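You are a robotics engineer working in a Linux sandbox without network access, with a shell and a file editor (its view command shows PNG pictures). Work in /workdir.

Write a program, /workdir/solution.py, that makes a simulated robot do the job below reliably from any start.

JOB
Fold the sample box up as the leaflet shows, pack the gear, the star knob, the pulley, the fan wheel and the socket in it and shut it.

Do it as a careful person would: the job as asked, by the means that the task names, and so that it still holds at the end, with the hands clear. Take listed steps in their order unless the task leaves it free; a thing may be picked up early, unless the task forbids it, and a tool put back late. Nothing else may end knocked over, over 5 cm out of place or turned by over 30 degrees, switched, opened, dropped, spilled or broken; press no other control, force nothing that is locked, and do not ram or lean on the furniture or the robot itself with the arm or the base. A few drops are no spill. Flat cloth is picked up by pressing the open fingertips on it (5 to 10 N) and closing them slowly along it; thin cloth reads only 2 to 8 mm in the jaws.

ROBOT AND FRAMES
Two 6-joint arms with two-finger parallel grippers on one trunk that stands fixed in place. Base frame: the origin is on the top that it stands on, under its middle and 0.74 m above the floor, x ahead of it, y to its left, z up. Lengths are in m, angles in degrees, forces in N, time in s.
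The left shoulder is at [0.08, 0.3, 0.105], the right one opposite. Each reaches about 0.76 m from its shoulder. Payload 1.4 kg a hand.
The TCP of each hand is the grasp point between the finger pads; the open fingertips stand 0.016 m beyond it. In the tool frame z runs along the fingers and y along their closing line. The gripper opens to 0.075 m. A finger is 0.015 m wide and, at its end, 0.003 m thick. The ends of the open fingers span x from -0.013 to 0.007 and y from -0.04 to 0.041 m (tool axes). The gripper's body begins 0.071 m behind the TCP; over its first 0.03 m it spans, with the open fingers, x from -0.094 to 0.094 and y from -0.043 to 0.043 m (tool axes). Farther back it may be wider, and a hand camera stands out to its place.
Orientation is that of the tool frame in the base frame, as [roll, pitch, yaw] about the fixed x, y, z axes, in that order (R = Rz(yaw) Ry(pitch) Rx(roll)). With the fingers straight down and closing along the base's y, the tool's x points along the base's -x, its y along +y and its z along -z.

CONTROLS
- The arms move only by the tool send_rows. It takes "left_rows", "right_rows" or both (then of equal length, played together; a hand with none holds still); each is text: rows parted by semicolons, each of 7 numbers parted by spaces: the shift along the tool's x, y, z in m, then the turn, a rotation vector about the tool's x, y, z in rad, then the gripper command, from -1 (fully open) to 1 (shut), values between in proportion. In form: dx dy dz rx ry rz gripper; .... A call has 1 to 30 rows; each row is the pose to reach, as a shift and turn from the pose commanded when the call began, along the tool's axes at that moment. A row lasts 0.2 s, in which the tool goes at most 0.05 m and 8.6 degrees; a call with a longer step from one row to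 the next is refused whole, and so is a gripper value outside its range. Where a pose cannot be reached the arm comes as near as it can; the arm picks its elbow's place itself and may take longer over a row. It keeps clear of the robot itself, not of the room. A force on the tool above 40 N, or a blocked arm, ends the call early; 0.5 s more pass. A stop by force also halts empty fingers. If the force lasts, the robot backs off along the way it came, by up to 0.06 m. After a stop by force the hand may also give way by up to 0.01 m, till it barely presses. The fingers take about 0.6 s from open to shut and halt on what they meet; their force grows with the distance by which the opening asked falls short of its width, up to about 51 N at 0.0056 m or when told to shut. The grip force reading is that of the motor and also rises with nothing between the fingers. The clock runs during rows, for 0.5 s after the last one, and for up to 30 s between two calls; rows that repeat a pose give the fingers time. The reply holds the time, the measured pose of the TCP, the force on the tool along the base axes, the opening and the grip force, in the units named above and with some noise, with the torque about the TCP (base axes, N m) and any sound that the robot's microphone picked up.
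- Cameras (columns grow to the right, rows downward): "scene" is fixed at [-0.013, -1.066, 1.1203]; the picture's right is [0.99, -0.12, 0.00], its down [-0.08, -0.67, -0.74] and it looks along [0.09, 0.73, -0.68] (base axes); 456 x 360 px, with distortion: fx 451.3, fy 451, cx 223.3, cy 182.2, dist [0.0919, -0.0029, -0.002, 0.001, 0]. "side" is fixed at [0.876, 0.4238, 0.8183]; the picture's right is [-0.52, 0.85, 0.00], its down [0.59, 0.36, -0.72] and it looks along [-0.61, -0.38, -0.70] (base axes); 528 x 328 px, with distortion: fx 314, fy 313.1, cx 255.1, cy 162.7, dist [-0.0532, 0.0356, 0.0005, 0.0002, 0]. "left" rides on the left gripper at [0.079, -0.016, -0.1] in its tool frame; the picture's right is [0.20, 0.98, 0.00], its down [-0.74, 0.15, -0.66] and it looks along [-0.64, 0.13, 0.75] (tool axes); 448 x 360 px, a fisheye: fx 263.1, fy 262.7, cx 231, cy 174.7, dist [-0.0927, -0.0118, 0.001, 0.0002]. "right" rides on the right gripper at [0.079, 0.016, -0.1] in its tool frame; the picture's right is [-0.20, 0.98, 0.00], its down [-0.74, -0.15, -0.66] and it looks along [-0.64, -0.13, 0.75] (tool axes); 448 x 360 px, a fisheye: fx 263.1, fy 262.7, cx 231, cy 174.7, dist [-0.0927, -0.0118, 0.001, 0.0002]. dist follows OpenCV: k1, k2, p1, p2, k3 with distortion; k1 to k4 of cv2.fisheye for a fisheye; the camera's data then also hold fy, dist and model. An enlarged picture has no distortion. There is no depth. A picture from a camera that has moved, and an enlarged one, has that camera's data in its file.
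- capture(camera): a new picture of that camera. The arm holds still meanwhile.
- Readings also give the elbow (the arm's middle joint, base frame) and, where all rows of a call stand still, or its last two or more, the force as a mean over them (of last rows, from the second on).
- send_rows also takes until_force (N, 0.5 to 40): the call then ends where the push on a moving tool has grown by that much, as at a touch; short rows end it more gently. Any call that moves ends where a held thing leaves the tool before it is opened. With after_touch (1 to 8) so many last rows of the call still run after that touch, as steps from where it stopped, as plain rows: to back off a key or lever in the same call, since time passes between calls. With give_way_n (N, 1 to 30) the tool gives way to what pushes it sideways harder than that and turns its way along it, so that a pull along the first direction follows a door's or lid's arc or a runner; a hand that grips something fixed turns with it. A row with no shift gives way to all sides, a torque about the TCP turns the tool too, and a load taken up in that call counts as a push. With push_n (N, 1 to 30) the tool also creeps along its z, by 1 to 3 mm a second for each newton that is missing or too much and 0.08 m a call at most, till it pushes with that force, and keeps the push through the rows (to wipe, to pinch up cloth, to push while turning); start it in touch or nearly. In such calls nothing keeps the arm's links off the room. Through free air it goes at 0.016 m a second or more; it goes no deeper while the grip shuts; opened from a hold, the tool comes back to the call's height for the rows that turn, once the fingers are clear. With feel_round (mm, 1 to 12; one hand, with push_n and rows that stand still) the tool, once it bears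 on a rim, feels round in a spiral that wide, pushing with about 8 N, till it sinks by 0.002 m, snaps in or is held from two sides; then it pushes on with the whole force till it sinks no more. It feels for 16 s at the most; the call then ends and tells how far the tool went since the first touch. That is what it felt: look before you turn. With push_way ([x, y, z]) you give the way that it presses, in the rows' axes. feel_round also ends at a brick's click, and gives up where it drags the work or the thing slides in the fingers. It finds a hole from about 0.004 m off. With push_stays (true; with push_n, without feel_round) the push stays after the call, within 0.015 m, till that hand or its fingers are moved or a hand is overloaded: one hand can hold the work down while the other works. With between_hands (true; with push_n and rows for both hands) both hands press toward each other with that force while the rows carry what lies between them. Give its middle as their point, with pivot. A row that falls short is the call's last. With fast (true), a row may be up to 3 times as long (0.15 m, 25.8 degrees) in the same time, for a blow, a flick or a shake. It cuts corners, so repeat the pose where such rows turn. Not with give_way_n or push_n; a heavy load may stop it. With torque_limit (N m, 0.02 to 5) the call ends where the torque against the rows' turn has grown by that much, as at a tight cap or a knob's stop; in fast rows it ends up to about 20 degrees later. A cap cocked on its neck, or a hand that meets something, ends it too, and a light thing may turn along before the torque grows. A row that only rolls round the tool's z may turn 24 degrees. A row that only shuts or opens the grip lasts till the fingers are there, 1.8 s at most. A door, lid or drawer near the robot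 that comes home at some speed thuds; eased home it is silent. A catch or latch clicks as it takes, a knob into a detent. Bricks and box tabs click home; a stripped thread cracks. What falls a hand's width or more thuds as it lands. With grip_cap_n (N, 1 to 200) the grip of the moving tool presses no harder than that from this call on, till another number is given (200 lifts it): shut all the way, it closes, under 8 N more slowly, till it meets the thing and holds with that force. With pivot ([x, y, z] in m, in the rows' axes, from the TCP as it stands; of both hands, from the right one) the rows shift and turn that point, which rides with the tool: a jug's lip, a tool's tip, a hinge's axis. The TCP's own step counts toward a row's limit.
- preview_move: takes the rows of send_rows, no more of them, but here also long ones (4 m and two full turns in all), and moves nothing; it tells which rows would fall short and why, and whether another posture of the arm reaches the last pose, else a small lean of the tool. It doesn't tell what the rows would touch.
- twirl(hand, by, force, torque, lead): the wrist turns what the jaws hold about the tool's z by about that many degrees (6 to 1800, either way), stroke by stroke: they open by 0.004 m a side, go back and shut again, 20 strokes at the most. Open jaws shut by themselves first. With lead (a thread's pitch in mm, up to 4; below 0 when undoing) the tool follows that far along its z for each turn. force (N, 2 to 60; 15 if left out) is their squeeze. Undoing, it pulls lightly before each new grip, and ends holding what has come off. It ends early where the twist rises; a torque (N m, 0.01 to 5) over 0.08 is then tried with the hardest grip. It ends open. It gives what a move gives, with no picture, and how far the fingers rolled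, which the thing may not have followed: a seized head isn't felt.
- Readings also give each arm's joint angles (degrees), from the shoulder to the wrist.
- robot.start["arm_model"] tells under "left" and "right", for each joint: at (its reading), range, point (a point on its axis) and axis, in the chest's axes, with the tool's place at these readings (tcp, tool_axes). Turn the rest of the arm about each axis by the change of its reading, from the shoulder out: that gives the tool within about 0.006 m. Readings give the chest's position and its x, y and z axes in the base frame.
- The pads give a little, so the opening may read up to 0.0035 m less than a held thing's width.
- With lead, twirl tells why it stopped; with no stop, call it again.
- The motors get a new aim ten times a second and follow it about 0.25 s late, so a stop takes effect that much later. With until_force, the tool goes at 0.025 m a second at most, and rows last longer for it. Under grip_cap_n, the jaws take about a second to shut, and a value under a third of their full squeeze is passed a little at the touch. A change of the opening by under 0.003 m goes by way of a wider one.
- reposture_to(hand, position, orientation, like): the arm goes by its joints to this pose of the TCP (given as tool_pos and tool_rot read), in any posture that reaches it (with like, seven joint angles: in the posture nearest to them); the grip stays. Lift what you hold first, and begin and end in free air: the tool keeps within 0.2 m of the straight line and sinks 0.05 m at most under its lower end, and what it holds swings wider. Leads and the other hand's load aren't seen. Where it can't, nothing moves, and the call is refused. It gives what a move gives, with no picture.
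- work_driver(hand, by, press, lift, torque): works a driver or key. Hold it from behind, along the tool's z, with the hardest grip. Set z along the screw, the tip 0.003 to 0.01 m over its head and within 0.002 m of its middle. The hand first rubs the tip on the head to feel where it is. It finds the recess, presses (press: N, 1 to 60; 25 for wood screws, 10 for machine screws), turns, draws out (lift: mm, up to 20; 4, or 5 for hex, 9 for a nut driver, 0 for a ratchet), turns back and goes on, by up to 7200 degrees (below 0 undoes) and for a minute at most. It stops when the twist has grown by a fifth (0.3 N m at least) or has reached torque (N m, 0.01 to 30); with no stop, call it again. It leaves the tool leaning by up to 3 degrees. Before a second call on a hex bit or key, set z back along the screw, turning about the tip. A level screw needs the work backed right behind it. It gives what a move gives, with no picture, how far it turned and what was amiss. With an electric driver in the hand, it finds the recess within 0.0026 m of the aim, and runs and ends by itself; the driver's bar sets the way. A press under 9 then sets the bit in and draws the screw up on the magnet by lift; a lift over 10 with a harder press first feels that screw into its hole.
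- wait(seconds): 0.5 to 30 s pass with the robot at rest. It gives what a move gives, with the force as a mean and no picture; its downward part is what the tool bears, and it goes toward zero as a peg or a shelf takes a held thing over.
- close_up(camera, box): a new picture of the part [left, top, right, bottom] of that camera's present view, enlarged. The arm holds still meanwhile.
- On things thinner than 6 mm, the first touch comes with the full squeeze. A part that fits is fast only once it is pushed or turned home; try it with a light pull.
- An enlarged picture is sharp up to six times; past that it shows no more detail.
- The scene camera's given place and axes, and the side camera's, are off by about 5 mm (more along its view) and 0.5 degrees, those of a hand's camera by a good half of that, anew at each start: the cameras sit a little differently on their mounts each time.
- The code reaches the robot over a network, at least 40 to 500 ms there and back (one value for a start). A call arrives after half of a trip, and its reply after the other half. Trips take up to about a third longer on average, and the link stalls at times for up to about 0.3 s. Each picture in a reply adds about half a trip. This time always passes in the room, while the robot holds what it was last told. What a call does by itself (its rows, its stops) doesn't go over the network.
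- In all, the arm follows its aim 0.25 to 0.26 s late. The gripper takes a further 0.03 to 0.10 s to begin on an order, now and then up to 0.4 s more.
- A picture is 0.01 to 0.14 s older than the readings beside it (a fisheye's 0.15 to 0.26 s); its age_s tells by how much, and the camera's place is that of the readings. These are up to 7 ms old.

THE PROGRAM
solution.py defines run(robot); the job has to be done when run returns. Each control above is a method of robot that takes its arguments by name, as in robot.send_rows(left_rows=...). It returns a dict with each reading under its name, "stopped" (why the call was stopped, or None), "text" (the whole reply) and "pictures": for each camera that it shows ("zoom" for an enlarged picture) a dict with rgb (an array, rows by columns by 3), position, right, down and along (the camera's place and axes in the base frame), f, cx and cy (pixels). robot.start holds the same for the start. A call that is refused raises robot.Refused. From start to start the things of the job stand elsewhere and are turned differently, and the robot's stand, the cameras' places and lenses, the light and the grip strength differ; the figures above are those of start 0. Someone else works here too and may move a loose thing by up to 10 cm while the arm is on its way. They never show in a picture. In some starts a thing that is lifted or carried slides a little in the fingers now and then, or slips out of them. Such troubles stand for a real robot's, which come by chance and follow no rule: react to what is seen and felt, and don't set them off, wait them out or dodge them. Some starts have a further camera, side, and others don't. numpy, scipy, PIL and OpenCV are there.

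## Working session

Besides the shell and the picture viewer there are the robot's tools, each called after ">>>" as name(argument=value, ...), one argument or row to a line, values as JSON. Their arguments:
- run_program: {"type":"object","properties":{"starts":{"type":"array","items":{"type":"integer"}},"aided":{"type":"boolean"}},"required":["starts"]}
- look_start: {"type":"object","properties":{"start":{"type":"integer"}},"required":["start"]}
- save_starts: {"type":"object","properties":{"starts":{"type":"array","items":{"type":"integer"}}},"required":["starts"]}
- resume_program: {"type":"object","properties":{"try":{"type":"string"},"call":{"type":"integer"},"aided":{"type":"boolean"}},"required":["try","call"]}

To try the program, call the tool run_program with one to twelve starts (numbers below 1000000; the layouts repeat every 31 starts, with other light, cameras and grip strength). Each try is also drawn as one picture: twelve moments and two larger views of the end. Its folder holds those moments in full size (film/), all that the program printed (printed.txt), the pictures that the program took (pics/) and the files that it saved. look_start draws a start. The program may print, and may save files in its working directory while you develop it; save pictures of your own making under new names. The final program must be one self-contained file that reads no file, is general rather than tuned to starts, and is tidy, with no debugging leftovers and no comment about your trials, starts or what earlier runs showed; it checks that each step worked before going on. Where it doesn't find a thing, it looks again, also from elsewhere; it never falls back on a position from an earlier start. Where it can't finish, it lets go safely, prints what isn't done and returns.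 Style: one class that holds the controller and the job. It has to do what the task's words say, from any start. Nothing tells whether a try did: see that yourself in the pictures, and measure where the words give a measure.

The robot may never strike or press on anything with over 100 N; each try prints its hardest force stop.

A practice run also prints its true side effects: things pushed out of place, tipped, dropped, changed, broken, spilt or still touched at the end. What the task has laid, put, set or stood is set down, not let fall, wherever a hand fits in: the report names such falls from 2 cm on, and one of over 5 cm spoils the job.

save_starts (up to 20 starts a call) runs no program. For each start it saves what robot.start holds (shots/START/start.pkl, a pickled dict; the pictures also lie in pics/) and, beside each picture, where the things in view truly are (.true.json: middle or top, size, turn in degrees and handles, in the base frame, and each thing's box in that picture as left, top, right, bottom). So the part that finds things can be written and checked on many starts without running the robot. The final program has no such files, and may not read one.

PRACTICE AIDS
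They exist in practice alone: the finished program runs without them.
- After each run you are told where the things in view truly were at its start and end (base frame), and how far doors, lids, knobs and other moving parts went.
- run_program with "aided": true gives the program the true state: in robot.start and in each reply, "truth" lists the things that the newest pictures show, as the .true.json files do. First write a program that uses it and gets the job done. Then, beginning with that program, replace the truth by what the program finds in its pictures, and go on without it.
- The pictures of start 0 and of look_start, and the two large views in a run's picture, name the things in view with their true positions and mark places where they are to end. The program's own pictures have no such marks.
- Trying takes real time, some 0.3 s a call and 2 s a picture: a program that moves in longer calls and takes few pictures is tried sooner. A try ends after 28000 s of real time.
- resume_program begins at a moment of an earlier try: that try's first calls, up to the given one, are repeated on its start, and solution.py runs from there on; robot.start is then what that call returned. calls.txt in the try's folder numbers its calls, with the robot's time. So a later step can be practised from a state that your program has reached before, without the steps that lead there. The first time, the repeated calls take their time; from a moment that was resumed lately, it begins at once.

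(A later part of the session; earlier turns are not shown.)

>>> run_program(
  starts=[0,2,3,5,12,18],
  aided=true,
)

```text
start 0: the program ran to its end; ended at 25 s after 17 calls; force stops 1, the hardest at 45 N; side effects: sample box lid is still touched; picture: runs/051_start0/film.png
truly, at the start (base frame, m): sample box middle [0.187, -0.006, 0.002], turned 45.0 degrees; gear middle [0.409, 0.382, 0.017], turned -132.0 degrees; sample box inside top [0.186, -0.004, 0.003], turned 45.0 degrees; star knob middle [0.355, 0.323, 0.017], turned -132.0 degrees; pulley middle [0.466, 0.33, 0.017], turned -132.0 degrees; fan wheel middle [0.413, 0.27, 0.017], turned -132.0 degrees; socket middle [0.524, 0.278, 0.017], turned -132.0 degrees; sample board middle [0.435, 0.304, 0.004], turned -132.0 degrees; sample box inner wall middle [0.293, -0.113, 0.002], turned to 0.0 degrees (shut 90.0, open 0.0); sample box wall top middle [0.275, -0.095, 0.002], turned to -0.0 degrees (shut 90.0, open 0.0); sample box right back ear middle [0.196, 0.141, 0.002], turned to 0.0 degrees (shut 90.0, open 0.0); sample box right side middle [0.265, 0.071, 0.002], turned to 0.0 degrees (shut 90.0, open 0.0); sample box left front ear middle [0.181, -0.155, 0.002], turned to -0.0 degrees (shut 90.0, open 0.0); sample box front wall middle [0.257, -0.076, 0.002], turned to -0.0 degrees (shut 90.0, open 0.0); sample box right lid wing middle [0.12, 0.204, 0.002], turned to 0.0 degrees (shut 90.0, open 0.0); sample box right front ear middle [0.336, -0.002, 0.002], turned to -0.0 degrees (shut 90.0, open 0.0)
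truly, at the end (base frame, m): sample box middle [0.166, -0.008, 0.002], turned 45.0 degrees; gear middle [0.409, 0.382, 0.017], turned -132.0 degrees; sample box inside top [0.164, -0.007, 0.003], turned 45.0 degrees; star knob middle [0.355, 0.323, 0.017], turned -132.0 degrees; pulley middle [0.466, 0.33, 0.017], turned -132.0 degrees; fan wheel middle [0.413, 0.27, 0.017], turned -132.0 degrees; socket middle [0.524, 0.278, 0.017], turned -132.0 degrees; sample box back wall middle [0.096, 0.062, 0.002], turned to -0.1 degrees (shut 90.0, open 0.0); sample box lid middle [0.03, 0.129, 0.002], turned to 0.1 degrees (shut 90.0, open 0.0); sample box left back ear middle [0.019, -0.015, 0.002], turned to 0.2 degrees (shut 90.0, open 0.0); sample box left lid wing middle [-0.043, 0.062, 0.002], turned to 0.4 degrees (shut 90.0, open 0.0); sample box right back ear middle [0.174, 0.138, 0.002], turned to 0.2 degrees (shut 90.0, open 0.0); sample box right lid wing middle [0.098, 0.201, 0.002], turned to 0.5 degrees (shut 90.0, open 0.0); sample box left side middle [0.088, -0.085, 0.002], turned to 0.0 degrees (shut 90.0, open 0.0); sample box lid flap middle [-0.033, 0.193, 0.002], turned to 0.8 degrees (shut 90.0, open 0.0); sample box right side middle [0.243, 0.068, 0.002], turned to 0.1 degrees (shut 90.0, open 0.0)
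truly, parts that move: sample box inner wall turns from 90 (shut) to 0 (open) degrees: 0 at the start, 0 to 0 on the way, 0 at the end; sample box wall top turns from 90 (shut) to 0 (open) degrees: -0 at the start, -0 to -0 on the way, -0 at the end; sample box right back ear turns from 90 (shut) to 0 (open) degrees: 0 at the start, 0 to 0.2 on the way, 0.2 at the end; sample box right side turns from 90 (shut) to 0 (open) degrees: 0 at the start, 0 to 0.1 on the way, 0.1 at the end; sample box left front ear turns from 90 (shut) to 0 (open) degrees: -0 at the start, -0 to -0 on the way, -0 at the end; sample box front wall turns from 90 (shut) to 0 (open) degrees: -0 at the start, -0 to -0 on the way, -0 at the end; sample box right lid wing turns from 90 (shut) to 0 (open) degrees: 0 at the start, 0 to 0.5 on the way, 0.5 at the end; sample box right front ear turns from 90 (shut) to 0 (open) degrees: -0 at the start, -0 to -0 on the way, -0 at the end
TROUBLE the left arm was stopped: stopped in row 9 (left hand): the force on the tool passed its limit at 45 N (the readings are from after the stop); the commanded pose is now the measured one after None

start 2: the program ran to its end; ended at 665 s after 402 calls; force stops 3, the hardest at 47 N; side effects: none; picture: runs/051_start2/film.png
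truly, at the start (base frame, m): sample box middle [0.229, 0.063, 0.002], turned 39.0 degrees; gear middle [0.513, 0.158, 0.017], turned 45.0 degrees; sample box inside top [0.227, 0.065, 0.003], turned 39.0 degrees; star knob middle [0.57, 0.215, 0.017], turned 45.0 degrees; pulley middle [0.458, 0.213, 0.017], turned 45.0 degrees; fan wheel middle [0.514, 0.27, 0.017], turned 45.0 degrees; socket middle [0.403, 0.268, 0.017], turned 45.0 degrees; sample board middle [0.49, 0.237, 0.004], turned 45.0 degrees; sample box right back ear middle [0.251, 0.209, 0.002], turned to 0.0 degrees (shut 90.0, open 0.0); sample box right side middle [0.313, 0.132, 0.002], turned to 0.0 degrees (shut 90.0, open 0.0); sample box right lid wing middle [0.182, 0.278, 0.002], turned to 0.0 degrees (shut 90.0, open 0.0); sample box right front ear middle [0.377, 0.053, 0.002], turned to -0.0 degrees (shut 90.0, open 0.0); sample box inner wall middle [0.323, -0.054, 0.002], turned to 0.0 degrees (shut 90.0, open 0.0); sample box back wall middle [0.166, 0.141, 0.002], turned to -0.0 degrees (shut 90.0, open 0.0); sample box wall top middle [0.307, -0.034, 0.002], turned to -0.0 degrees (shut 90.0, open 0.0); sample box left front ear middle [0.208, -0.084, 0.002], turned to -0.0 degrees (shut 90.0, open 0.0)
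truly, at the end (base frame, m): sample box middle [0.251, 0.029, 0.002], turned 42.0 degrees; gear middle [0.513, 0.158, 0.017], turned 45.0 degrees; sample box inside top [0.249, 0.03, 0.003], turned 42.0 degrees; star knob middle [0.57, 0.215, 0.017], turned 45.0 degrees; pulley middle [0.458, 0.213, 0.017], turned 45.0 degrees; fan wheel middle [0.514, 0.27, 0.017], turned 45.0 degrees; socket middle [0.403, 0.268, 0.017], turned 45.0 degrees; sample box left side middle [0.183, -0.032, 0.024], turned to 79.4 degrees (shut 90.0, open 0.0); sample box left front ear middle [0.254, -0.068, 0.029], turned to 88.1 degrees (shut 90.0, open 0.0); sample box inner wall middle [0.314, -0.041, 0.064], turned to 6.3 degrees (shut 90.0, open 0.0); sample box wall top middle [0.32, -0.048, 0.041], turned to 52.3 degrees (shut 90.0, open 0.0); sample box left back ear middle [0.117, 0.041, 0.024], turned to -0.2 degrees (shut 90.0, open 0.0); sample box front wall middle [0.311, -0.038, 0.019], turned to 52.1 degrees (shut 90.0, open 0.0); sample box right front ear middle [0.345, 0.017, 0.029], turned to 92.4 degrees (shut 90.0, open 0.0); sample box back wall middle [0.184, 0.102, 0.002], turned to -0.0 degrees (shut 90.0, open 0.0); sample box right side middle [0.317, 0.089, 0.024], turned to 80.3 degrees (shut 90.0, open 0.0)
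truly, parts that move: sample box right back ear turns from 90 (shut) to 0 (open) degrees: 0 at the start, -3.8 to 0.1 on the way, -0.9 at the end; sample box right side turns from 90 (shut) to 0 (open) degrees: 0 at the start, 0 to 136.3 on the way, 80.3 at the end; sample box right lid wing turns from 90 (shut) to 0 (open) degrees: 0 at the start, 0 to 0.1 on the way, 0.1 at the end; sample box right front ear turns from 90 (shut) to 0 (open) degrees: -0 at the start, -3.8 to 160.9 on the way, 92.4 at the end; sample box inner wall turns from 90 (shut) to 0 (open) degrees: 0 at the start, 0 to 17.9 on the way, 6.3 at the end; sample box back wall turns from 90 (shut) to 0 (open) degrees: -0 at the start, -0.4 to 0.4 on the way, -0 at the end; sample box wall top turns from 90 (shut) to 0 (open) degrees: -0 at the start, -0 to 101.6 on the way, 52.3 at the end; sample box left front ear turns from 90 (shut) to 0 (open) degrees: -0 at the start, -0 to 154.1 on the way, 88.1 at the end
TROUBLE could not fold the front wall after fold the left front ear

start 3: the program ran to its end; ended at 666 s after 405 calls; force stops 1, the hardest at 44 N; side effects: sample box is still touched; picture: runs/051_start3/film.png
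truly, at the start (base frame, m): sample box middle [0.214, 0.042, 0.002], turned 62.0 degrees; gear middle [0.636, 0.298, 0.017], turned 138.0 degrees; sample box inside top [0.213, 0.042, 0.003], turned 62.0 degrees; star knob middle [0.576, 0.351, 0.017], turned 138.0 degrees; pulley middle [0.584, 0.24, 0.017], turned 138.0 degrees; fan wheel middle [0.524, 0.293, 0.017], turned 138.0 degrees; socket middle [0.531, 0.182, 0.017], turned 138.0 degrees; sample board middle [0.558, 0.271, 0.004], turned 138.0 degrees; sample box right side middle [0.266, 0.138, 0.002], turned to 0.0 degrees (shut 90.0, open 0.0); sample box right front ear middle [0.356, 0.09, 0.002], turned to -0.0 degrees (shut 90.0, open 0.0); sample box left front ear middle [0.253, -0.103, 0.002], turned to -0.0 degrees (shut 90.0, open 0.0); sample box right back ear middle [0.179, 0.184, 0.002], turned to 0.0 degrees (shut 90.0, open 0.0); sample box inner wall middle [0.347, -0.029, 0.002], turned to 0.0 degrees (shut 90.0, open 0.0); sample box wall top middle [0.325, -0.017, 0.002], turned to -0.0 degrees (shut 90.0, open 0.0); sample box front wall middle [0.302, -0.005, 0.002], turned to -0.0 degrees (shut 90.0, open 0.0); sample box right lid wing middle [0.088, 0.221, 0.002], turned to 0.0 degrees (shut 90.0, open 0.0)
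truly, at the end (base frame, m): sample box middle [0.303, -0.019, 0.002], turned 46.0 degrees; gear middle [0.636, 0.298, 0.017], turned 138.0 degrees; sample box inside top [0.302, -0.017, 0.003], turned 46.0 degrees; star knob middle [0.576, 0.351, 0.017], turned 138.0 degrees; pulley middle [0.584, 0.24, 0.017], turned 138.0 degrees; fan wheel middle [0.524, 0.293, 0.017], turned 138.0 degrees; socket middle [0.531, 0.182, 0.017], turned 138.0 degrees; sample box back wall middle [0.231, 0.05, 0.002], turned to 0.0 degrees (shut 90.0, open 0.0); sample box inner wall middle [0.38, -0.093, 0.051], turned to 39.3 degrees (shut 90.0, open 0.0); sample box left front ear middle [0.314, -0.116, 0.029], turned to 85.9 degrees (shut 90.0, open 0.0); sample box wall top middle [0.386, -0.099, 0.028], turned to 46.2 degrees (shut 90.0, open 0.0); sample box front wall middle [0.372, -0.085, 0.013], turned to 30.8 degrees (shut 90.0, open 0.0); sample box left back ear middle [0.169, -0.015, 0.024], turned to -0.9 degrees (shut 90.0, open 0.0); sample box right back ear middle [0.295, 0.115, 0.024], turned to -0.8 degrees (shut 90.0, open 0.0); sample box left side middle [0.24, -0.084, 0.024], turned to 80.3 degrees (shut 90.0, open 0.0); sample box right side middle [0.366, 0.046, 0.024], turned to 80.7 degrees (shut 90.0, open 0.0)
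truly, parts that move: sample box right side turns from 90 (shut) to 0 (open) degrees: 0 at the start, 0 to 136.3 on the way, 80.7 at the end; sample box right front ear turns from 90 (shut) to 0 (open) degrees: -0 at the start, -3.9 to 157.5 on the way, 91.1 at the end; sample box left front ear turns from 90 (shut) to 0 (open) degrees: -0 at the start, -2.5 to 154 on the way, 85.9 at the end; sample box right back ear turns from 90 (shut) to 0 (open) degrees: 0 at the start, -3.9 to 0.1 on the way, -0.8 at the end; sample box inner wall turns from 90 (shut) to 0 (open) degrees: 0 at the start, 0 to 67.2 on the way, 39.3 at the end; sample box wall top turns from 90 (shut) to 0 (open) degrees: -0 at the start, -0 to 102.5 on the way, 46.2 at the end; sample box front wall turns from 90 (shut) to 0 (open) degrees: -0 at the start, -0.1 to 93.5 on the way, 30.8 at the end; sample box right lid wing turns from 90 (shut) to 0 (open) degrees: 0 at the start, 0 to 0.2 on the way, 0.2 at the end
TROUBLE could not fold the front wall after fold the left front ear

start 5: the program ran to its end; ended at 209 s after 134 calls; force stops 0; side effects: none; picture: runs/051_start5/film.png
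truly, at the start (base frame, m): sample box middle [0.263, 0.068, 0.002], turned 36.0 degrees; gear middle [0.454, 0.228, 0.017], turned 24.0 degrees; sample box inside top [0.262, 0.07, 0.003], turned 36.0 degrees; star knob middle [0.527, 0.26, 0.017], turned 24.0 degrees; pulley middle [0.423, 0.299, 0.017], turned 24.0 degrees; fan wheel middle [0.496, 0.331, 0.017], turned 24.0 degrees; socket middle [0.391, 0.371, 0.017], turned 24.0 degrees; sample board middle [0.462, 0.31, 0.004], turned 24.0 degrees; sample box right back ear middle [0.295, 0.212, 0.002], turned to 0.0 degrees (shut 90.0, open 0.0); sample box right lid wing middle [0.23, 0.285, 0.002], turned to 0.0 degrees (shut 90.0, open 0.0); sample box right side middle [0.352, 0.132, 0.002], turned to 0.0 degrees (shut 90.0, open 0.0); sample box back wall middle [0.206, 0.149, 0.002], turned to -0.0 degrees (shut 90.0, open 0.0); sample box inner wall middle [0.351, -0.054, 0.002], turned to 0.0 degrees (shut 90.0, open 0.0); sample box right front ear middle [0.411, 0.049, 0.002], turned to -0.0 degrees (shut 90.0, open 0.0); sample box lid middle [0.151, 0.225, 0.002], turned to 0.0 degrees (shut 90.0, open 0.0); sample box wall top middle [0.336, -0.034, 0.002], turned to -0.0 degrees (shut 90.0, open 0.0)
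truly, at the end (base frame, m): sample box middle [0.263, 0.068, 0.002], turned 36.0 degrees; gear middle [0.454, 0.228, 0.017], turned 24.0 degrees; sample box inside top [0.262, 0.07, 0.003], turned 36.0 degrees; star knob middle [0.527, 0.26, 0.017], turned 24.0 degrees; pulley middle [0.423, 0.299, 0.017], turned 24.0 degrees; fan wheel middle [0.496, 0.331, 0.017], turned 24.0 degrees; socket middle [0.391, 0.371, 0.017], turned 24.0 degrees; sample box right lid wing middle [0.23, 0.285, 0.002], turned to 0.0 degrees (shut 90.0, open 0.0); sample board middle [0.462, 0.31, 0.004], turned 24.0 degrees; sample box right back ear middle [0.295, 0.212, 0.002], turned to 0.0 degrees (shut 90.0, open 0.0); sample box lid middle [0.151, 0.225, 0.002], turned to 0.0 degrees (shut 90.0, open 0.0); sample box lid flap middle [0.099, 0.298, 0.002], turned to 0.0 degrees (shut 90.0, open 0.0); sample box right side middle [0.352, 0.132, 0.002], turned to 0.0 degrees (shut 90.0, open 0.0); sample box back wall middle [0.206, 0.149, 0.002], turned to -0.0 degrees (shut 90.0, open 0.0); sample box left front ear middle [0.234, -0.078, 0.002], turned to -0.0 degrees (shut 90.0, open 0.0); sample box inner wall middle [0.351, -0.054, 0.002], turned to 0.0 degrees (shut 90.0, open 0.0)
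truly, parts that move: sample box right back ear turns from 90 (shut) to 0 (open) degrees: 0 at the start, 0 to 0 on the way, 0 at the end; sample box right lid wing turns from 90 (shut) to 0 (open) degrees: 0 at the start, 0 to 0 on the way, 0 at the end; sample box right side turns from 90 (shut) to 0 (open) degrees: 0 at the start, 0 to 0 on the way, 0 at the end; sample box back wall turns from 90 (shut) to 0 (open) degrees: -0 at the start, -0 to -0 on the way, -0 at the end; sample box inner wall turns from 90 (shut) to 0 (open) degrees: 0 at the start, 0 to 0 on the way, 0 at the end; sample box right front ear turns from 90 (shut) to 0 (open) degrees: -0 at the start, -0 to -0 on the way, -0 at the end; sample box lid turns from 90 (shut) to 0 (open) degrees: 0 at the start, 0 to 0 on the way, 0 at the end; sample box wall top turns from 90 (shut) to 0 (open) degrees: -0 at the start, -0 to -0 on the way, -0 at the end
TROUBLE the flat box was not found after None

start 12: the program ran to its end; ended at 27 s after 17 calls; force stops 0; side effects: sample box back is still touched; picture: runs/051_start12/film.png
truly, at the start (base frame, m): sample box middle [0.217, 0.013, 0.002], turned 49.0 degrees; gear middle [0.346, 0.405, 0.017], turned -136.0 degrees; sample box inside top [0.215, 0.014, 0.003], turned 49.0 degrees; star knob middle [0.289, 0.349, 0.017], turned -136.0 degrees; pulley middle [0.401, 0.35, 0.017], turned -136.0 degrees; fan wheel middle [0.344, 0.294, 0.017], turned -136.0 degrees; socket middle [0.456, 0.294, 0.017], turned -136.0 degrees; sample board middle [0.368, 0.326, 0.004], turned -136.0 degrees; sample box inner wall middle [0.331, -0.085, 0.002], turned to 0.0 degrees (shut 90.0, open 0.0); sample box right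 side middle [0.288, 0.096, 0.002], turned to 0.0 degrees (shut 90.0, open 0.0); sample box right back ear middle [0.213, 0.16, 0.002], turned to 0.0 degrees (shut 90.0, open 0.0); sample box left front ear middle [0.223, -0.136, 0.002], turned to -0.0 degrees (shut 90.0, open 0.0); sample box wall top middle [0.312, -0.068, 0.002], turned to -0.0 degrees (shut 90.0, open 0.0); sample box right front ear middle [0.365, 0.03, 0.002], turned to -0.0 degrees (shut 90.0, open 0.0); sample box front wall middle [0.292, -0.052, 0.002], turned to -0.0 degrees (shut 90.0, open 0.0); sample box right lid wing middle [0.132, 0.216, 0.002], turned to 0.0 degrees (shut 90.0, open 0.0)
truly, at the end (base frame, m): sample box middle [0.214, 0.013, 0.002], turned 49.0 degrees; gear middle [0.346, 0.405, 0.017], turned -136.0 degrees; sample box inside top [0.212, 0.014, 0.003], turned 49.0 degrees; star knob middle [0.289, 0.349, 0.017], turned -136.0 degrees; pulley middle [0.401, 0.35, 0.017], turned -136.0 degrees; fan wheel middle [0.344, 0.294, 0.017], turned -136.0 degrees; socket middle [0.456, 0.294, 0.017], turned -136.0 degrees; sample box back wall middle [0.138, 0.078, 0.001], turned to -0.2 degrees (shut 90.0, open 0.0); sample box lid middle [0.067, 0.139, 0.003], turned to 1.5 degrees (shut 90.0, open 0.0); sample box left back ear middle [0.068, -0.005, 0.002], turned to 0.0 degrees (shut 90.0, open 0.0); sample box right back ear middle [0.21, 0.16, 0.002], turned to 0.0 degrees (shut 90.0, open 0.0); sample box left lid wing middle [0.0, 0.066, 0.003], turned to 0.0 degrees (shut 90.0, open 0.0); sample box left side middle [0.142, -0.07, 0.002], turned to 0.0 degrees (shut 90.0, open 0.0); sample box right lid wing middle [0.129, 0.216, 0.003], turned to 0.0 degrees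 (shut 90.0, open 0.0); sample box right side middle [0.285, 0.096, 0.002], turned to 0.0 degrees (shut 90.0, open 0.0); sample box lid flap middle [-0.001, 0.197, 0.005], turned to -0.0 degrees (shut 90.0, open 0.0)
truly, parts that move: sample box inner wall turns from 90 (shut) to 0 (open) degrees: 0 at the start, 0 to 0 on the way, 0 at the end; sample box right side turns from 90 (shut) to 0 (open) degrees: 0 at the start, 0 to 0 on the way, 0 at the end; sample box right back ear turns from 90 (shut) to 0 (open) degrees: 0 at the start, 0 to 0 on the way, 0 at the end; sample box left front ear turns from 90 (shut) to 0 (open) degrees: -0 at the start, -0 to -0 on the way, -0 at the end; sample box wall top turns from 90 (shut) to 0 (open) degrees: -0 at the start, -0 to -0 on the way, -0 at the end; sample box right front ear turns from 90 (shut) to 0 (open) degrees: -0 at the start, -0 to -0 on the way, -0 at the end; sample box front wall turns from 90 (shut) to 0 (open) degrees: -0 at the start, -0 to -0 on the way, -0 at the end; sample box right lid wing turns from 90 (shut) to 0 (open) degrees: 0 at the start, 0 to 0 on the way, 0 at the end
TROUBLE the left arm was stopped: out of reach after None

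start 18: the program ran to its end; ended at 30 s after 17 calls; force stops 1, the hardest at 44 N; side effects: none; picture: runs/051_start18/film.png
truly, at the start (base frame, m): sample box middle [0.227, 0.026, 0.002], turned 13.0 degrees; gear middle [0.428, 0.408, 0.017], turned -109.0 degrees; sample box inside top [0.227, 0.028, 0.003], turned 13.0 degrees; star knob middle [0.402, 0.332, 0.017], turned -109.0 degrees; pulley middle [0.502, 0.383, 0.017], turned -109.0 degrees; fan wheel middle [0.476, 0.307, 0.017], turned -109.0 degrees; socket middle [0.576, 0.357, 0.017], turned -109.0 degrees; sample board middle [0.483, 0.347, 0.004], turned -109.0 degrees; sample box right lid wing middle [0.28, 0.239, 0.002], turned to 0.0 degrees (shut 90.0, open 0.0); sample box right back ear middle [0.311, 0.147, 0.002], turned to 0.0 degrees (shut 90.0, open 0.0); sample box inner wall middle [0.262, -0.121, 0.002], turned to 0.0 degrees (shut 90.0, open 0.0); sample box lid middle [0.184, 0.214, 0.002], turned to 0.0 degrees (shut 90.0, open 0.0); sample box lid flap middle [0.163, 0.301, 0.002], turned to 0.0 degrees (shut 90.0, open 0.0); sample box wall top middle [0.256, -0.096, 0.002], turned to -0.0 degrees (shut 90.0, open 0.0); sample box right front ear middle [0.357, -0.049, 0.002], turned to -0.0 degrees (shut 90.0, open 0.0); sample box right side middle [0.334, 0.051, 0.002], turned to 0.0 degrees (shut 90.0, open 0.0)
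truly, at the end (base frame, m): sample box middle [0.227, 0.026, 0.002], turned 13.0 degrees; gear middle [0.428, 0.408, 0.017], turned -109.0 degrees; sample box inside top [0.227, 0.028, 0.003], turned 13.0 degrees; star knob middle [0.402, 0.332, 0.017], turned -109.0 degrees; pulley middle [0.502, 0.383, 0.017], turned -109.0 degrees; fan wheel middle [0.476, 0.307, 0.017], turned -109.0 degrees; socket middle [0.576, 0.357, 0.017], turned -109.0 degrees; sample box left back ear middle [0.099, 0.097, 0.002], turned to 0.0 degrees (shut 90.0, open 0.0); sample box left side middle [0.121, 0.001, 0.002], turned to 0.0 degrees (shut 90.0, open 0.0); sample box left lid wing middle [0.086, 0.194, 0.002], turned to 0.0 degrees (shut 90.0, open 0.0); sample box back wall middle [0.205, 0.123, 0.002], turned to -0.0 degrees (shut 90.0, open 0.0); sample box lid middle [0.184, 0.214, 0.002], turned to 0.0 degrees (shut 90.0, open 0.0); sample box left front ear middle [0.144, -0.098, 0.002], turned to -0.0 degrees (shut 90.0, open 0.0); sample box front wall middle [0.25, -0.071, 0.002], turned to -0.0 degrees (shut 90.0, open 0.0); sample box lid flap middle [0.163, 0.301, 0.002], turned to 0.0 degrees (shut 90.0, open 0.0); sample box right back ear middle [0.311, 0.147, 0.002], turned to 0.0 degrees (shut 90.0, open 0.0)
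truly, parts that move: sample box right lid wing turns from 90 (shut) to 0 (open) degrees: 0 at the start, 0 to 0 on the way, 0 at the end; sample box right back ear turns from 90 (shut) to 0 (open) degrees: 0 at the start, 0 to 0 on the way, 0 at the end; sample box inner wall turns from 90 (shut) to 0 (open) degrees: 0 at the start, 0 to 0 on the way, 0 at the end; sample box lid turns from 90 (shut) to 0 (open) degrees: 0 at the start, 0 to 0 on the way, 0 at the end; sample box lid flap turns from 90 (shut) to 0 (open) degrees: 0 at the start, 0 to 0 on the way, 0 at the end; sample box wall top turns from 90 (shut) to 0 (open) degrees: -0 at the start, -0 to -0 on the way, -0 at the end; sample box right front ear turns from 90 (shut) to 0 (open) degrees: -0 at the start, -0 to -0 on the way, -0 at the end; sample box right side turns from 90 (shut) to 0 (open) degrees: 0 at the start, 0 to 0 on the way, 0 at the end
TROUBLE the left arm was stopped: stopped in row 9 (left hand): the force on the tool passed its limit at 44 N (the readings are from after the stop); the commanded pose is now the measured one after None
```

```bash
cd /workdir; for s in 0 12 18 5; do echo "--- $s"; cut -c1-260 runs/051_start$s/dev.txt; done; echo; cut -c1-200 runs/051_start3/dev.txt | head -120
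```

```text
--- 0
  >> 17 left hand out of reach, approached as far as the arm can: row 9 (row 9: the arm would meet the robot's body; short by 0.021 m and 7.0 degrees)
  >> 17 stopped in row 9 (left hand): the force on the tool passed its limit at 45 N (the readings are from after the stop); the commanded pose is now the measured one
TROUBLE the left arm was stopped: stopped in row 9 (left hand): the force on the tool passed its limit at 45 N (the readings are from after the stop); the commanded pose is now the measured one
end n 17 t 25 real 43 cpu 1
--- 12
  >> 17 left hand out of reach, approached as far as the arm can: row 7 (row 7: the arm would meet the robot's body; short by 0.007 m and 2.0 degrees)
TROUBLE the left arm was stopped: out of reach
end n 17 t 27 real 45 cpu 1
--- 18
  >> 17 left hand out of reach, approached as far as the arm can: row 8 (row 8: the arm would meet the robot's body; short by 0.016 m and 5.0 degrees)
  >> 17 stopped in row 9 (left hand): the force on the tool passed its limit at 44 N (the readings are from after the stop); the commanded pose is now the measured one
TROUBLE the left arm was stopped: stopped in row 9 (left hand): the force on the tool passed its limit at 44 N (the readings are from after the stop); the commanded pose is now the measured one
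end n 17 t 30 real 44 cpu 1
--- 5
42 calibration 20 [2.8 3.1 2.6 2.0 1.5 1.4 2.1 1.7 2.5 0.8 1.2 1.6 0.8 2.6 1.5 1.4 1.7 5.3 2.5 1.9 5.0 1.8] prior 7.8 5.2 
88 calibration 20 [3.5 2.8 2.4 2.0 1.5 1.4 2.1 1.7 2.8 1.0 1.5 1.8 1.0 2.2 1.2 1.5 1.8 4.4 2.5 1.8 4.7 2.5] prior 8.4 6.1 
134 calibration 20 [2.6 2.7 2.3 2.1 1.5 1.6 2.0 1.6 2.5 1.4 1.6 1.9 0.3 2.2 1.7 1.7 1.7 4.2 2.5 1.6 4.9 1.4] prior 8.5 6.2 
TROUBLE the flat box was not found
end n 134 t 208 real 321 cpu 16

40 calibration 19 [1.2 1.8 1.9 2.2 5.0 1.6 2.4 1.7 25 1.1 2.8 1.0 1.5 0.6 1.5 2.3 4.0 1.7 2.0 2.2 3.0] prior 5.1 2.3 
survey box [-0.4 -2.0] -0.2  edge -45 327 at [216 40] 62 ['scene', 'side']
  offsets (array([0.1, 0.5, 0.1, 0.6, 0.2, 2.2]), array([5.3, 1.4, -2.9])) (array([0.1, 0.4, 0.8, 2.7, 1.3, 1.1]), array([16.3, 0.9, -4.6]))
  board [1.4 -2.6] g [4.0 -0.3] sk [1.6 -1.1] p [2.4 -0.4] fw [2.7 0.2] s [3.2 -0.3] yaw 0
== MARK 44 survey t=76 cpu=8
  plan rs m1.00: l (-1, 0, 28) 
48 look  | err box [0.0 -2.6] -0.2  share 0.94 cpu 0.1
53 nip 65.6 63.5 12.5 
58 nip 67.4 59.1 7.5 
63 look moved [3.7 0.4] -0 rs=24 | err box [0.2 -2.5] -0.2 rs-5 share 0.94 cpu 0.2
  plan rs m1.00: l (-1, 12, 0, 0) | r (180, 15, 95) [-40 0.0]
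68 look  | err box [1.5 -2.4] -0.3  share 0.94 cpu 0.1
74 look  | err box [-0.1 -2.6] -0.1  share 0.81 cpu 0.2
  holder r z -1.6 lean 14 F [-2.5 -1.3 19.2]
78 over l at [62 1.3 27] lag [-0.4 -1.3 0.3] F [4.3 -0.1 5.6] w 0.0 rbe=-2 rfe=-2 rs=135
84 look rs=80 | err box [1.5 -2.6] -0.2  share 0.85 cpu 0.3
== MARK 84 fold the right side t=140 cpu=9
84 station [216 45] 62 merit 1.00 
  plan ls m0.88: l (1, -25, 28) 
90 look  | err box [1.0 -2.8] -0.3  share 0.94 cpu 0.1
95 nip 63.4 61.9 12.9 
100 nip 65.2 58.0 8.2 
105 look ls=22 | err box [0.8 -2.9] -0.2  share 0.92 cpu 0.2
  plan ls m0.93: r (-1, 12, 0, -22) | l (135, 15, 0) [40 -30]
109 look  | err box [0.6 -2.7] -0.2  share 0.93 cpu 0.1
115 look  | err box [0.9 -2.8] -0.0  share 0.91 cpu 0.2
  holder l z 1.6 lean 15 F [0.2 0.8 22]
119 over r at [-61 -22 27] lag [-0.3 -0.1 0.2] F [-3.3 -0.0 5.0] w 0.0 ls=135
125 look ls=80 | err box [0.7 -2.7] -0.2  share 0.88 cpu 0.3
== MARK 125 fold the left side t=211 cpu=11
125 station [306 -15.8] 45 merit 0.86 
  plan  m1.00: r ('left side', 0, 1, 0) 
131 look  | err box [0.7 -2.8] -0.1  share 0.92 cpu 0.1
134 pinch r at [-91 -0.5 25] lag [-1.3 0.5 -1.2] F [1.9 -1.0 -0.2] w 2.2 moved [-3.7 0.5] 0 ls=89
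140 look moved [-5.1 2.2] 1 ls=80 | err box [1.0 -2.8] -0.3  share 0.92 cpu 0.1
  plan rfe m0.06: l (180, 0, 28, -15) | r (135, 15, 50) [-45 55]
144 look  | err box [1.0 -2.9] -0.1  share 0.89 cpu 0.1
150 look  | err box [1.3 -3.2] -0.1  share 0.77 cpu 0.2
  holder r z -0.8 lean 14 F [-1.8 -1.2 15.4]
152 over l at [66 -82 30] lag [-18.0 26 -5.3] F [3.3 -9.3 1.3] w 0.0 rfe=88 rs=92
158 look rfe=49 rs=80 | err box [1.7 -2.9] 0.2 ls-3 share 0.74 cpu 0.3
  plan rfe m0.85: l (240, 1, 28, -15) | r stay [-45 54]
163 look  | err box [1.8 -2.8] 0.3  share 0.78 cpu 0.2
  holder r z -0.9 lean 14 F [-3.3 1.1 18.6]
166 over l at [70 -41 17.8] lag [-6.1 -3.8 2.2] F [-0.7 -5.1 1.0] w 0.0 rfe=157 rs=75
172 look rfe=91 rs=74 | err box [1.7 -3.2] 0.5 ls-3 share 0.78 cpu 0.3
== MARK 172 fold the right front ear t=286 cpu=14
  plan lfe m1.00: r (90, 0, 28, 0) | l (180, 15, 50) [45 35]
178 look  | err box [1.2 -2.8] 0.1  share 0.91 cpu 0.1
184 look  | err box [0.9 -1.8] -0.0  share 0.81 cpu 0.2
  holder l z 1.4 lean 15 F [-0.8 2.3 22]
186 over r at [-70 -42 19.3] lag [4.6 -1.9 0.5] F [-2.6 0.7 -1.3] w 0.1 lfe=154 ls=76
192 look lfe=88 | err box [0.9 -2.9] -0.2  share 0.81 cpu 0.2
== MARK 192 fold the left front ear t=316 cpu=15
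  plan ls rs lfe rfe fw wt iw m0.80: r (-1, 30, 0) | l (180, 30, -95) [0.0 50]
198 look  | err box [0.8 -2.9] -0.1  share 0.90 cpu 0.2
204 look  | err box [1.3 -1.7] 0.1  share 0.83 cpu 0.2
  holder l z -2.0 lean 29 F [-1.7 2.9 18.6]
207 bend r at [1.4 -117 8.4] lag [-1.4 -0.3 -0.5] F [2.7 -2.1 2.4] w 9.6 fw=1 iw=10 wt=102
210 lift r at [0.6 -78 34] lag [-0.6 -0.2 5.7] F [1.4 -7.2 -1.4] w 0.0 fw=93 iw=1 lfe=105 rfe=106 wt=46
213 roll r at [1.0 -66 45] lag [-1.0 -3.9 -0.8] F [-2.6 -0.2 3.3] w 51.8 fw=82 iw=8 rfe=109 rs=90 wt=91
215 roll r at [-1.3 -64 35] lag [1.3 -0.7 -8.6] F [-2.8 -3.0 26] w 40.1 iw=22 lfe=101 rfe=107 rs=92 wt=86
  >> 216 stopped in row 3 (right hand): the force on the tool passed its limit at 44 N (the readings are from after the stop); the commanded pose is now the measured one
222 look fw=48 iw=8 lfe=88 ls=80 rfe=91 rs=80 wt=55 | err box [1.0 -1.2] -0.1 iw+66 wt-55 fw+48 share 0.57 cpu 0.8
fold the front wall: the right arm was stopped: stopped in row 3 (right hand): the force on the tool passed its limit at 44 N (the readings are from after the stop); the commanded pose is now the meas
223 station [302 -17.2] 46 merit 1.00 
  plan ls rs lfe rfe fw wt iw m0.80: r (-1, 30, 0) | l (180, 30, -95) [0.0 50]
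228 look fw=46 | err box [1.1 -1.0] -0.0  share 0.80 cpu 0.2
234 look  | err box [1.1 -1.2] -0.3  share 0.82 cpu 0.1
  holder l z 3.9 lean 32 F [-1.7 2.1 4.4]
237 bend r at [2.7 -122 11.4] lag [-2.7 5.5 -3.5] F [-0.4 -3.3 20] w 7.6 fw=92 lfe=104 rfe=105 wt=57
243 lift r at [-1.4 -78 27] lag [1.4 0.3 12.7] F [-2.6 -2.2 -1.1] w 0.1 lfe=98 rfe=98 wt=49
246 roll r at [-2.1 -65 37] lag [2.1 -5.0 7.0] F [0.1 -0.7 7.2] w 52.7 fw=88 iw=18 rfe=101 rs=91 wt=89
248 roll r at [-2.8 -64 18.5] lag [2.8 -0.6 8.1] F [-3.6 -0.9 2.3] w 29.4 iw=46 lfe=90 ls=90 rfe=90 wt=97
  >> 249 stopped in row 5 (right hand): the held thing left the tool; the commanded pose is now the measured one
  >> 251 stopped in row 10 (right hand): the held thing left the tool; the commanded pose is now the measured one
255 look moved [-8.1 -1.6] -0 fw=51 lfe=88 ls=80 rfe=88 rs=80 wt=42 | err box [1.3 -0.7] -0.1 iw-36 wt+31 share 0.87 cpu 0.8
fold the front wall: the left arm was stopped: stopped in row 10 (right hand): the held thing left the tool; the commanded pose is now the measured one
256 station [297 -24] 46 merit 1.00 
  plan ls rs lfe rfe fw wt iw m0.86: r (-1, 30, 0) | l (180, 30, -95) [0.0 50]
261 look  | err box [1.1 -0.4] -0.0 iw-3 share 0.87 cpu 0.1
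267 look  | err box [1.2 -0.2] -0.3  share 0.80 cpu 0.2
  holder l z -2.3 lean 29 F [-3.3 2.0 18.1]
270 bend r at [3.9 -137 19.3] lag [-3.9 20 -11.4] F [-0.3 -6.5 11.8] w 7.4 fw=55 iw=30 wt=74
273 lift r at [-0.2 -79 37] lag [0.2 0.7 3.5] F [1.1 -6.5 -0.3] w 0.2 fw=91 iw=34 lfe=101 rfe=100 wt=46
276 roll r at [-0.8 -79 41] lag [0.8 9.0 3.0] F [1.9 -1.7 1.8] w 51.6 fw=48 iw=45 lfe=88 rfe=91 wt=56
278 roll r at [-0.0 -96 27] lag [0.0 31 -0.9] F [-6.4 -7.4 5.7] w 30.7 fw=30 iw=37 lfe=87 wt=75
  >> 279 stopped in row 3 (right hand): the held thing left the tool; the commanded pose is now the measured one
285 look fw=42 wt=54 | err box [1.0 -0.4] -0.2 iw+6 wt-9 share 0.88 cpu 0.7
fold the front wall: the right arm was stopped: stopped in row 3 (right hand): the held thing left the tool; the commanded pose is now the measured one
285 station [299 -26] 46 merit 1.00 
  plan ls rs lfe rfe fw wt iw m0.71: r (-1, 40, 0) | l (135, 30, -95) [35 50]
290 look moved [-3.6 -14.9] -1 fw=40 | err box [1.0 -1.9] -0.1 iw-4 share 0.85 cpu 0.1
fold the front wall: the box has been moved
290 station [306 -15.8] 45 merit 1.27 
  plan  m1.00: r ('left side', -30, 1, 0) 
295 look wt=48 | err box [1.1 -1.0] -0.1  share 0.90 cpu 0.1
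298 pinch r at [-91 -27 24] lag [-1.5 -3.1 -0.7] F [0.7 0.4 2.9] w 2.2 moved [-3.1 0.3] 0 ls=89
304 look moved [-5.6 -0.3] 0 ls=80 | err box [0.9 -0.9] -0.2  share 0.89 cpu 0.1
  plan ls rs lfe rfe fw wt iw m0.93: r (-1, 30, 0) | l (180, 30, -95) [0.0 50]
309 look  | err box [1.0 -1.0] -0.1  share 0.90 cpu 0.1
315 look  | err box [1.0 -0.7] -0.2  share 0.89 cpu 0.1
  holder l z 3.7 lean 31 F [-1.2 1.1 6.3]
318 bend r at [4.6 -118 15.2] lag [-4.6 1.6 -7.3] F [0.6 -3.9 13.3] w 7.9 fw=91 lfe=97 ls=82 rfe=97 wt=49
323 lift r at [2.8 -78 35] lag [-2.8 -0.6 4.7] F [2.4 -4.0 -1.9] w 0.0 lfe=101 rfe=101 wt=45
326 roll r at [-1.9 -65 43] lag [1.9 -4.9 0.7] F [1.2 0.6 2.1] w 51.7 fw=25 iw=43 lfe=88 ls=80 rfe=91 wt=48
328 roll r at [-3.1 -59 26] lag [3.1 -5.5 0.9] F [-2.7 -0.1 -0.2] w 30.4 fw=33
330 roll r at [-0.4 -60 9.7] lag [0.4 -4.3 -2.2] F [-1.0 -0.1 2.1] w 28.7 fw=28
332 shut r at [-0.3 -65 8.6] lag [0.3 -5.2 -1.1] F [-2.7 0.7 -0.2] w 0.0 fw=37 iw=41
336 press r at [-14.9 -66 35] lag [14.9 -6.1 15.0] F [-1.8 0.1 0.0] w 0.0 fw=39 iw=37 wt=44
341 look  | err box [1.4 -0.4] -0.1 iw+52 wt+45 fw+50 ls+9 share 0.46 cpu 0.1
  plan ls rs lfe rfe fw wt iw m1.00: r (-1, 30, 0) | l stay [-0.2 50]
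346 look  | err box [1.1 -1.0] -0.1 rs+9 share 0.77 cpu 0.1
  holder l z 3.7 lean 31 F [-0.3 -0.7 5.6]
349 bend r at [4.8 -118 15.5] lag [-4.8 1.5 -7.6] F [-1.9 -5.1 12.4] w 8.7 fw=91 lfe=97 rfe=97 wt=48
355 lift r at [2.6 -78 35] lag [-2.6 -0.5 4.6] F [-0.7 -3.1 -0.8] w 0.1 lfe=101 rfe=101 wt=45
358 roll r at [-2.7 -66 43] lag [2.7 -4.2 1.1] F [0.1 0.6 1.6] w 52.0 fw=25 iw=43 lfe=88 rfe=91 wt=48
360 roll r at [-3.2 -60 25] lag [3.2 -4.7 1.4] F [-0.2 0.2 1.2] w 32.0 fw=31
362 roll r at [-0.4 -60 9.0] lag [0.4 -4.6 -1.4] F [-0.3 0.6 1.9] w 29.0 fw=28
364 shut r at [-0.4 -65 7.8] lag [0.4 -5.1 -0.2] F [-2.6 1.1 -1.0] w 0.0 fw=36
```

```bash
cd /workdir; cut -c1-170 runs/051_start2/dev.txt | head -100 | grep -v "look  |" | head -75; grep -E "roll|lift|shut|press|bend" runs/039*/printed.txt runs/038*/printed.txt | cut -c1-200 | head -20
```

```text
40 calibration 19 [2.9 3.7 2.3 24 2.7 1.2 1.6 1.5 1.3 1.8 1.2 1.2 2.5 1.8 1.7 2.1 1.9 2.2 2.6 2.8 2.8] prior 6.5 3.2 
survey box [0.1 -1.9] -0.3  edge -45 326 at [230 62] 39 ['scene', 'side']
  offsets (array([-0.2, 0.9, -0.8, -5.7, -0.0, 1.1]), array([-25, -0.4, -0.9])) (array([-0.2, 0.2, 0.3, 1.2, -1.1, -3.8]), array([7.2, -0.4, -2.0]))
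  board [2.8 -1.2] g [2.4 -4.0] sk [0.7 -0.2] p [2.2 -0.9] fw [2.0 -2.0] s [1.9 -1.1] yaw -3
== MARK 44 survey t=74 cpu=7
  plan rs m1.00: l (-1, 0, 28) 
53 nip 66.9 64.8 10.3 
58 nip 68.6 59.7 5.9 
63 look moved [2.8 0.6] 0 rs=24 | err box [0.7 -1.5] -0.5  share 0.89 cpu 0.2
  plan rs m0.85: l (-1, 12, 18, 0) | r (135, 15, 50) [-40 0.0]
  holder r z -1.0 lean 14 F [-1.1 1.1 18.3]
81 over l at [64 1.6 26] lag [-2.1 -1.6 0.6] F [4.9 -1.5 5.6] w 0.2 rbe=-2 rfe=-2 rs=135
87 look rs=80 | err box [1.9 -1.9] -0.3 rs+19 share 0.83 cpu 0.3
== MARK 87 fold the right side t=141 cpu=9
87 station [230 65] 39 merit 0.60 
  plan ls m1.00: l (1, 0, 28) 
98 nip 64.4 62.5 12.9 
103 nip 65.3 57.1 6.7 
108 look ls=23 | err box [1.3 -1.7] -0.4  share 0.92 cpu 0.2
  plan ls m0.48: r (1, 2, 18, -22) | l (180, 15, 50) [40 30]
  holder l z 1.1 lean 14 F [1.4 1.7 18.9]
126 over r at [-65 -23 25] lag [3.5 1.1 1.6] F [-2.3 0.3 2.3] w 0.3 ls=134
132 look ls=79 | err box [1.4 -1.6] -0.4  share 0.76 cpu 0.3
== MARK 132 fold the left side t=214 cpu=10
132 station [305 -14.6] 45 merit 0.15 
132 station [283 -36] 45 merit 0.76 
  plan  m0.99: r ('left side', 0, -1, 0) 
141 pinch r at [-91 -0.8 26] lag [-2.1 0.8 -2.4] F [2.3 2.9 3.5] w 2.4 moved [-3.1 0.3] 0 ls=89
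147 look moved [-2.2 2.1] 1 ls=79 | err box [0.6 -0.9] -0.3  share 0.85 cpu 0.1
  plan rfe m0.60: l (210, 1, 18, -15) | r (135, 15, 50) [-45 35]
  holder r z -0.2 lean 15 F [-1.0 -2.2 16.4]
160 over l at [71 -43 19.4] lag [-6.3 -2.4 0.8] F [-0.5 -7.9 0.9] w 0.0 rfe=160 rs=76
167 look rfe=93 rs=72 | err box [0.8 -1.1] -0.3  share 0.94 cpu 0.3
fold the right front ear: the left arm cannot reach
== MARK 167 fold the right front ear t=272 cpu=14
167 station [280 -36] 45 merit 1.00 
  plan lfe m1.00: r (90, 0, 28, 0) | l (180, 15, 50) [45 35]
  holder l z 0.6 lean 14 F [-0.2 1.9 22]
180 over r at [-71 -43 20] lag [4.9 -0.9 0.0] F [2.3 -1.6 0.1] w 0.0 lfe=154 ls=75
186 look lfe=88 | err box [0.7 -1.0] -0.3  share 0.85 cpu 0.2
== MARK 186 fold the left front ear t=302 cpu=15
  plan ls rs lfe rfe fw wt iw m0.80: r (-1, 30, 0) | l (180, 30, -95) [0.0 50]
  holder l z -3.2 lean 29 F [-2.6 5.4 20]
201 bend r at [1.4 -119 8.0] lag [-1.4 1.8 -0.1] F [3.3 -4.2 3.7] w 9.2 iw=11 wt=101
205 lift r at [0.6 -78 36] lag [-0.6 -0.5 4.2] F [0.8 -5.5 0.3] w 0.0 fw=93 iw=2 lfe=106 rfe=107 wt=45
208 roll r at [0.9 -65 44] lag [-0.9 -4.4 -0.0] F [4.1 0.7 7.5] w 52.1 fw=86 iw=9 lfe=108 rfe=117 rs=91 wt=89
210 roll r at [-2.0 -60 36] lag [2.0 -4.8 -9.5] F [-3.1 -2.3 27] w 42.9 iw=14 wt=87
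  >> 211 stopped in row 3 (right hand): the force on the tool passed its limit at 47 N (the readings are from after the stop); the commanded pose is now the measured one
217 look fw=55 iw=2 lfe=88 ls=79 rfe=93 rs=80 wt=55 | err box [0.2 -0.8] -0.3 iw+10 wt-50 fw+41 share 0.67 cpu 0.8
fold the front wall: the right arm was stopped: stopped in row 3 (right hand): the force on the tool passed its limit at 47 N (the readings are from after the stop); the 
218 station [281 -37] 45 merit 1.00 
  plan ls rs lfe rfe fw wt iw m0.80: r (-1, 30, 0) | l (180, 30, -95) [0.0 50]
223 look fw=49 wt=52 | err box [0.3 -0.9] -0.4  share 0.79 cpu 0.2
  holder l z 3.2 lean 31 F [-0.4 -0.6 3.7]
232 bend r at [3.7 -128 15.4] lag [-3.7 11.1 -7.5] F [-1.8 -2.3 21] w 7.7 fw=83 lfe=95 wt=65
236 lift r at [-1.5 -78 30] lag [1.5 0.2 10.1] F [2.2 -5.9 -0.3] w 0.2 fw=91 lfe=99 rfe=99 wt=47
239 roll r at [-0.9 -71 42] lag [0.9 0.9 2.2] F [1.0 -3.2 16.2] w 55.9 iw=13 lfe=108 rfe=109 rs=91 wt=86
  >> 240 stopped in row 5 (right hand): the force on the tool passed its limit at 41 N (the readings are from after the stop); the commanded pose is now the measured one
246 look moved [-3.5 5.2] -1 fw=52 iw=5 lfe=88 rfe=93 rs=80 wt=53 | err box [0.3 -0.9] -0.3 iw-5 share 0.87 cpu 0.8
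fold the front wall: the right arm was stopped: stopped in row 5 (right hand): the force on the tool passed its limit at 41 N (the readings are from after the stop); the 
247 station [274 -35] 44 merit 1.00 
  plan ls rs lfe rfe fw wt iw m0.80: r (-1, 30, 0) | l (180, 30, -95) [0.0 50]
  holder l z 4.0 lean 32 F [0.1 1.0 2.0]
261 bend r at [2.6 -124 12.0] lag [-2.6 7.6 -4.1] F [-0.6 -2.3 16.6] w 8.5 fw=92 lfe=104 rfe=106 wt=55
266 lift r at [-4.9 -78 33] lag [4.9 0.1 7.5] F [-1.8 0.4 0.0] w 0.1 moved [-0.4 9.6] -1 fw=76 lfe=88 rfe=93 wt=48
269 roll r at [-2.6 -65 42] lag [2.6 -4.2 1.5] F [-0.7 -1.9 16.7] w 52.5 moved [-0.4 9.6] -1 fw=87 iw=13 lfe=108 ls=91 rfe=108 rs=91 wt=89
  >> 270 stopped in row 5 (right hand): the force on the tool passed its limit at 42 N (the readings are from after the stop); the commanded pose is now the measured one
276 look moved [-6.9 33] -3 fw=64 iw=7 lfe=88 ls=79 rfe=93 rs=80 wt=60 | err box [0.6 -24] -0.3 wt-33 fw+31 lfe+20 rfe+5 share 0.47 cpu 0.7
fold the front wall: the right arm was stopped: stopped in row 5 (right hand): the force on the tool passed its limit at 42 N (the readings are from after the stop); the 
277 station [305 -14.6] 45 merit 1.07 
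  plan  m1.05: r ('left side', 0, -1, 0) 
282 look moved [-1.0 4.0] -0 fw=52 wt=52 | err box [0.6 -0.1] -0.3 wt+7 fw+11 share 0.51 cpu 0.1
285 pinch r at [-94 -4.2 17.0] lag [1.6 4.2 6.5] F [-1.5 -0.5 0.0] w 2.4 moved [-6.7 -0.1] 0 ls=90
291 look moved [-9.7 2.3] 0 ls=79 | err box [0.4 -0.7] -0.3  share 0.84 cpu 0.1
  plan ls rs lfe rfe fw wt iw m0.82: r (-1, 30, -20) | l (180, 30, -95) [0.0 50]
runs/039_start1/printed.txt:== MARK 186 pressed t=343
runs/038_start1/printed.txt:142 bend r at [-0.4 -119 8.1] lag [0.4 2.1 -1.2] F [0.4 -3.7 3.2] w 10.5 fw=3 iw=11 wt=97
runs/038_start1/printed.txt:145 lift r at [-0.2 -78 35] lag [0.2 -0.5 4.8] F [1.2 -9.1 -0.4] w 0.0 fw=91 iw=2 lfe=104 rfe=100 wt=47
runs/038_start1/printed.txt:148 roll r at [0.5 -75 73] lag [-0.5 1.9 0.3] F [-1.8 0.6 -1.7] w 0.0 fw=66 lfe=94 rfe=90 wt=60
runs/038_start1/printed.txt:150 roll r at [0.5 -55 63] lag [-0.5 1.7 -0.4] F [-3.3 -0.5 0.1] w 0.0 fw=77 iw=4 rfe=93 wt=72
runs/038_start1/printed.txt:152 roll r at [0.8 -71 56] lag [-0.8 -2.9 -0.6] F [0.1 -0.4 3.7] w 53.9 fw=80 iw=7 rfe=99 wt=80
runs/038_start1/printed.txt:154 roll r at [0.8 -67 45] lag [-0.8 -3.0 -1.0] F [1.1 -0.3 5.0] w 51.9 iw=9 ls=89 wt=92
runs/038_start1/printed.txt:156 roll r at [0.2 -64 39] lag [-0.2 0.4 -4.2] F [0.5 -2.0 18.0] w 40.2 fw=82 iw=25 wt=87
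runs/038_start1/printed.txt:158 roll r at [0.1 -65 36] lag [-0.1 0.8 -9.1] F [-3.1 -1.4 20] w 32.9 fw=88 iw=68 rs=92 wt=59
runs/038_start1/printed.txt:160 roll r at [1.0 -67 17.6] lag [-1.0 2.2 -2.1] F [0.3 -1.4 3.6] w 21.9 iw=57 lfe=89 rfe=89 wt=92
runs/038_start1/printed.txt:162 roll r at [1.5 -65 10.1] lag [-1.5 0.4 -2.5] F [2.3 -0.5 4.5] w 28.5 wt=96
runs/038_start1/printed.txt:164 shut r at [1.4 -73 10.1] lag [-1.4 2.4 -2.6] F [-0.7 -1.9 6.8] w 8.5 fw=90 iw=110 wt=69
runs/038_start1/printed.txt:166 shut r at [1.5 -73 10.0] lag [-1.5 2.4 -2.5] F [-1.0 -1.4 6.2] w 9.1 
runs/038_start1/printed.txt:168 shut r at [1.6 -73 10.3] lag [-1.6 2.5 -2.7] F [1.2 -1.6 5.1] w 8.7 
runs/038_start1/printed.txt:170 shut r at [1.5 -73 10.0] lag [-1.5 2.5 -2.4] F [1.9 -2.1 6.1] w 9.2 iw=107 wt=72
```

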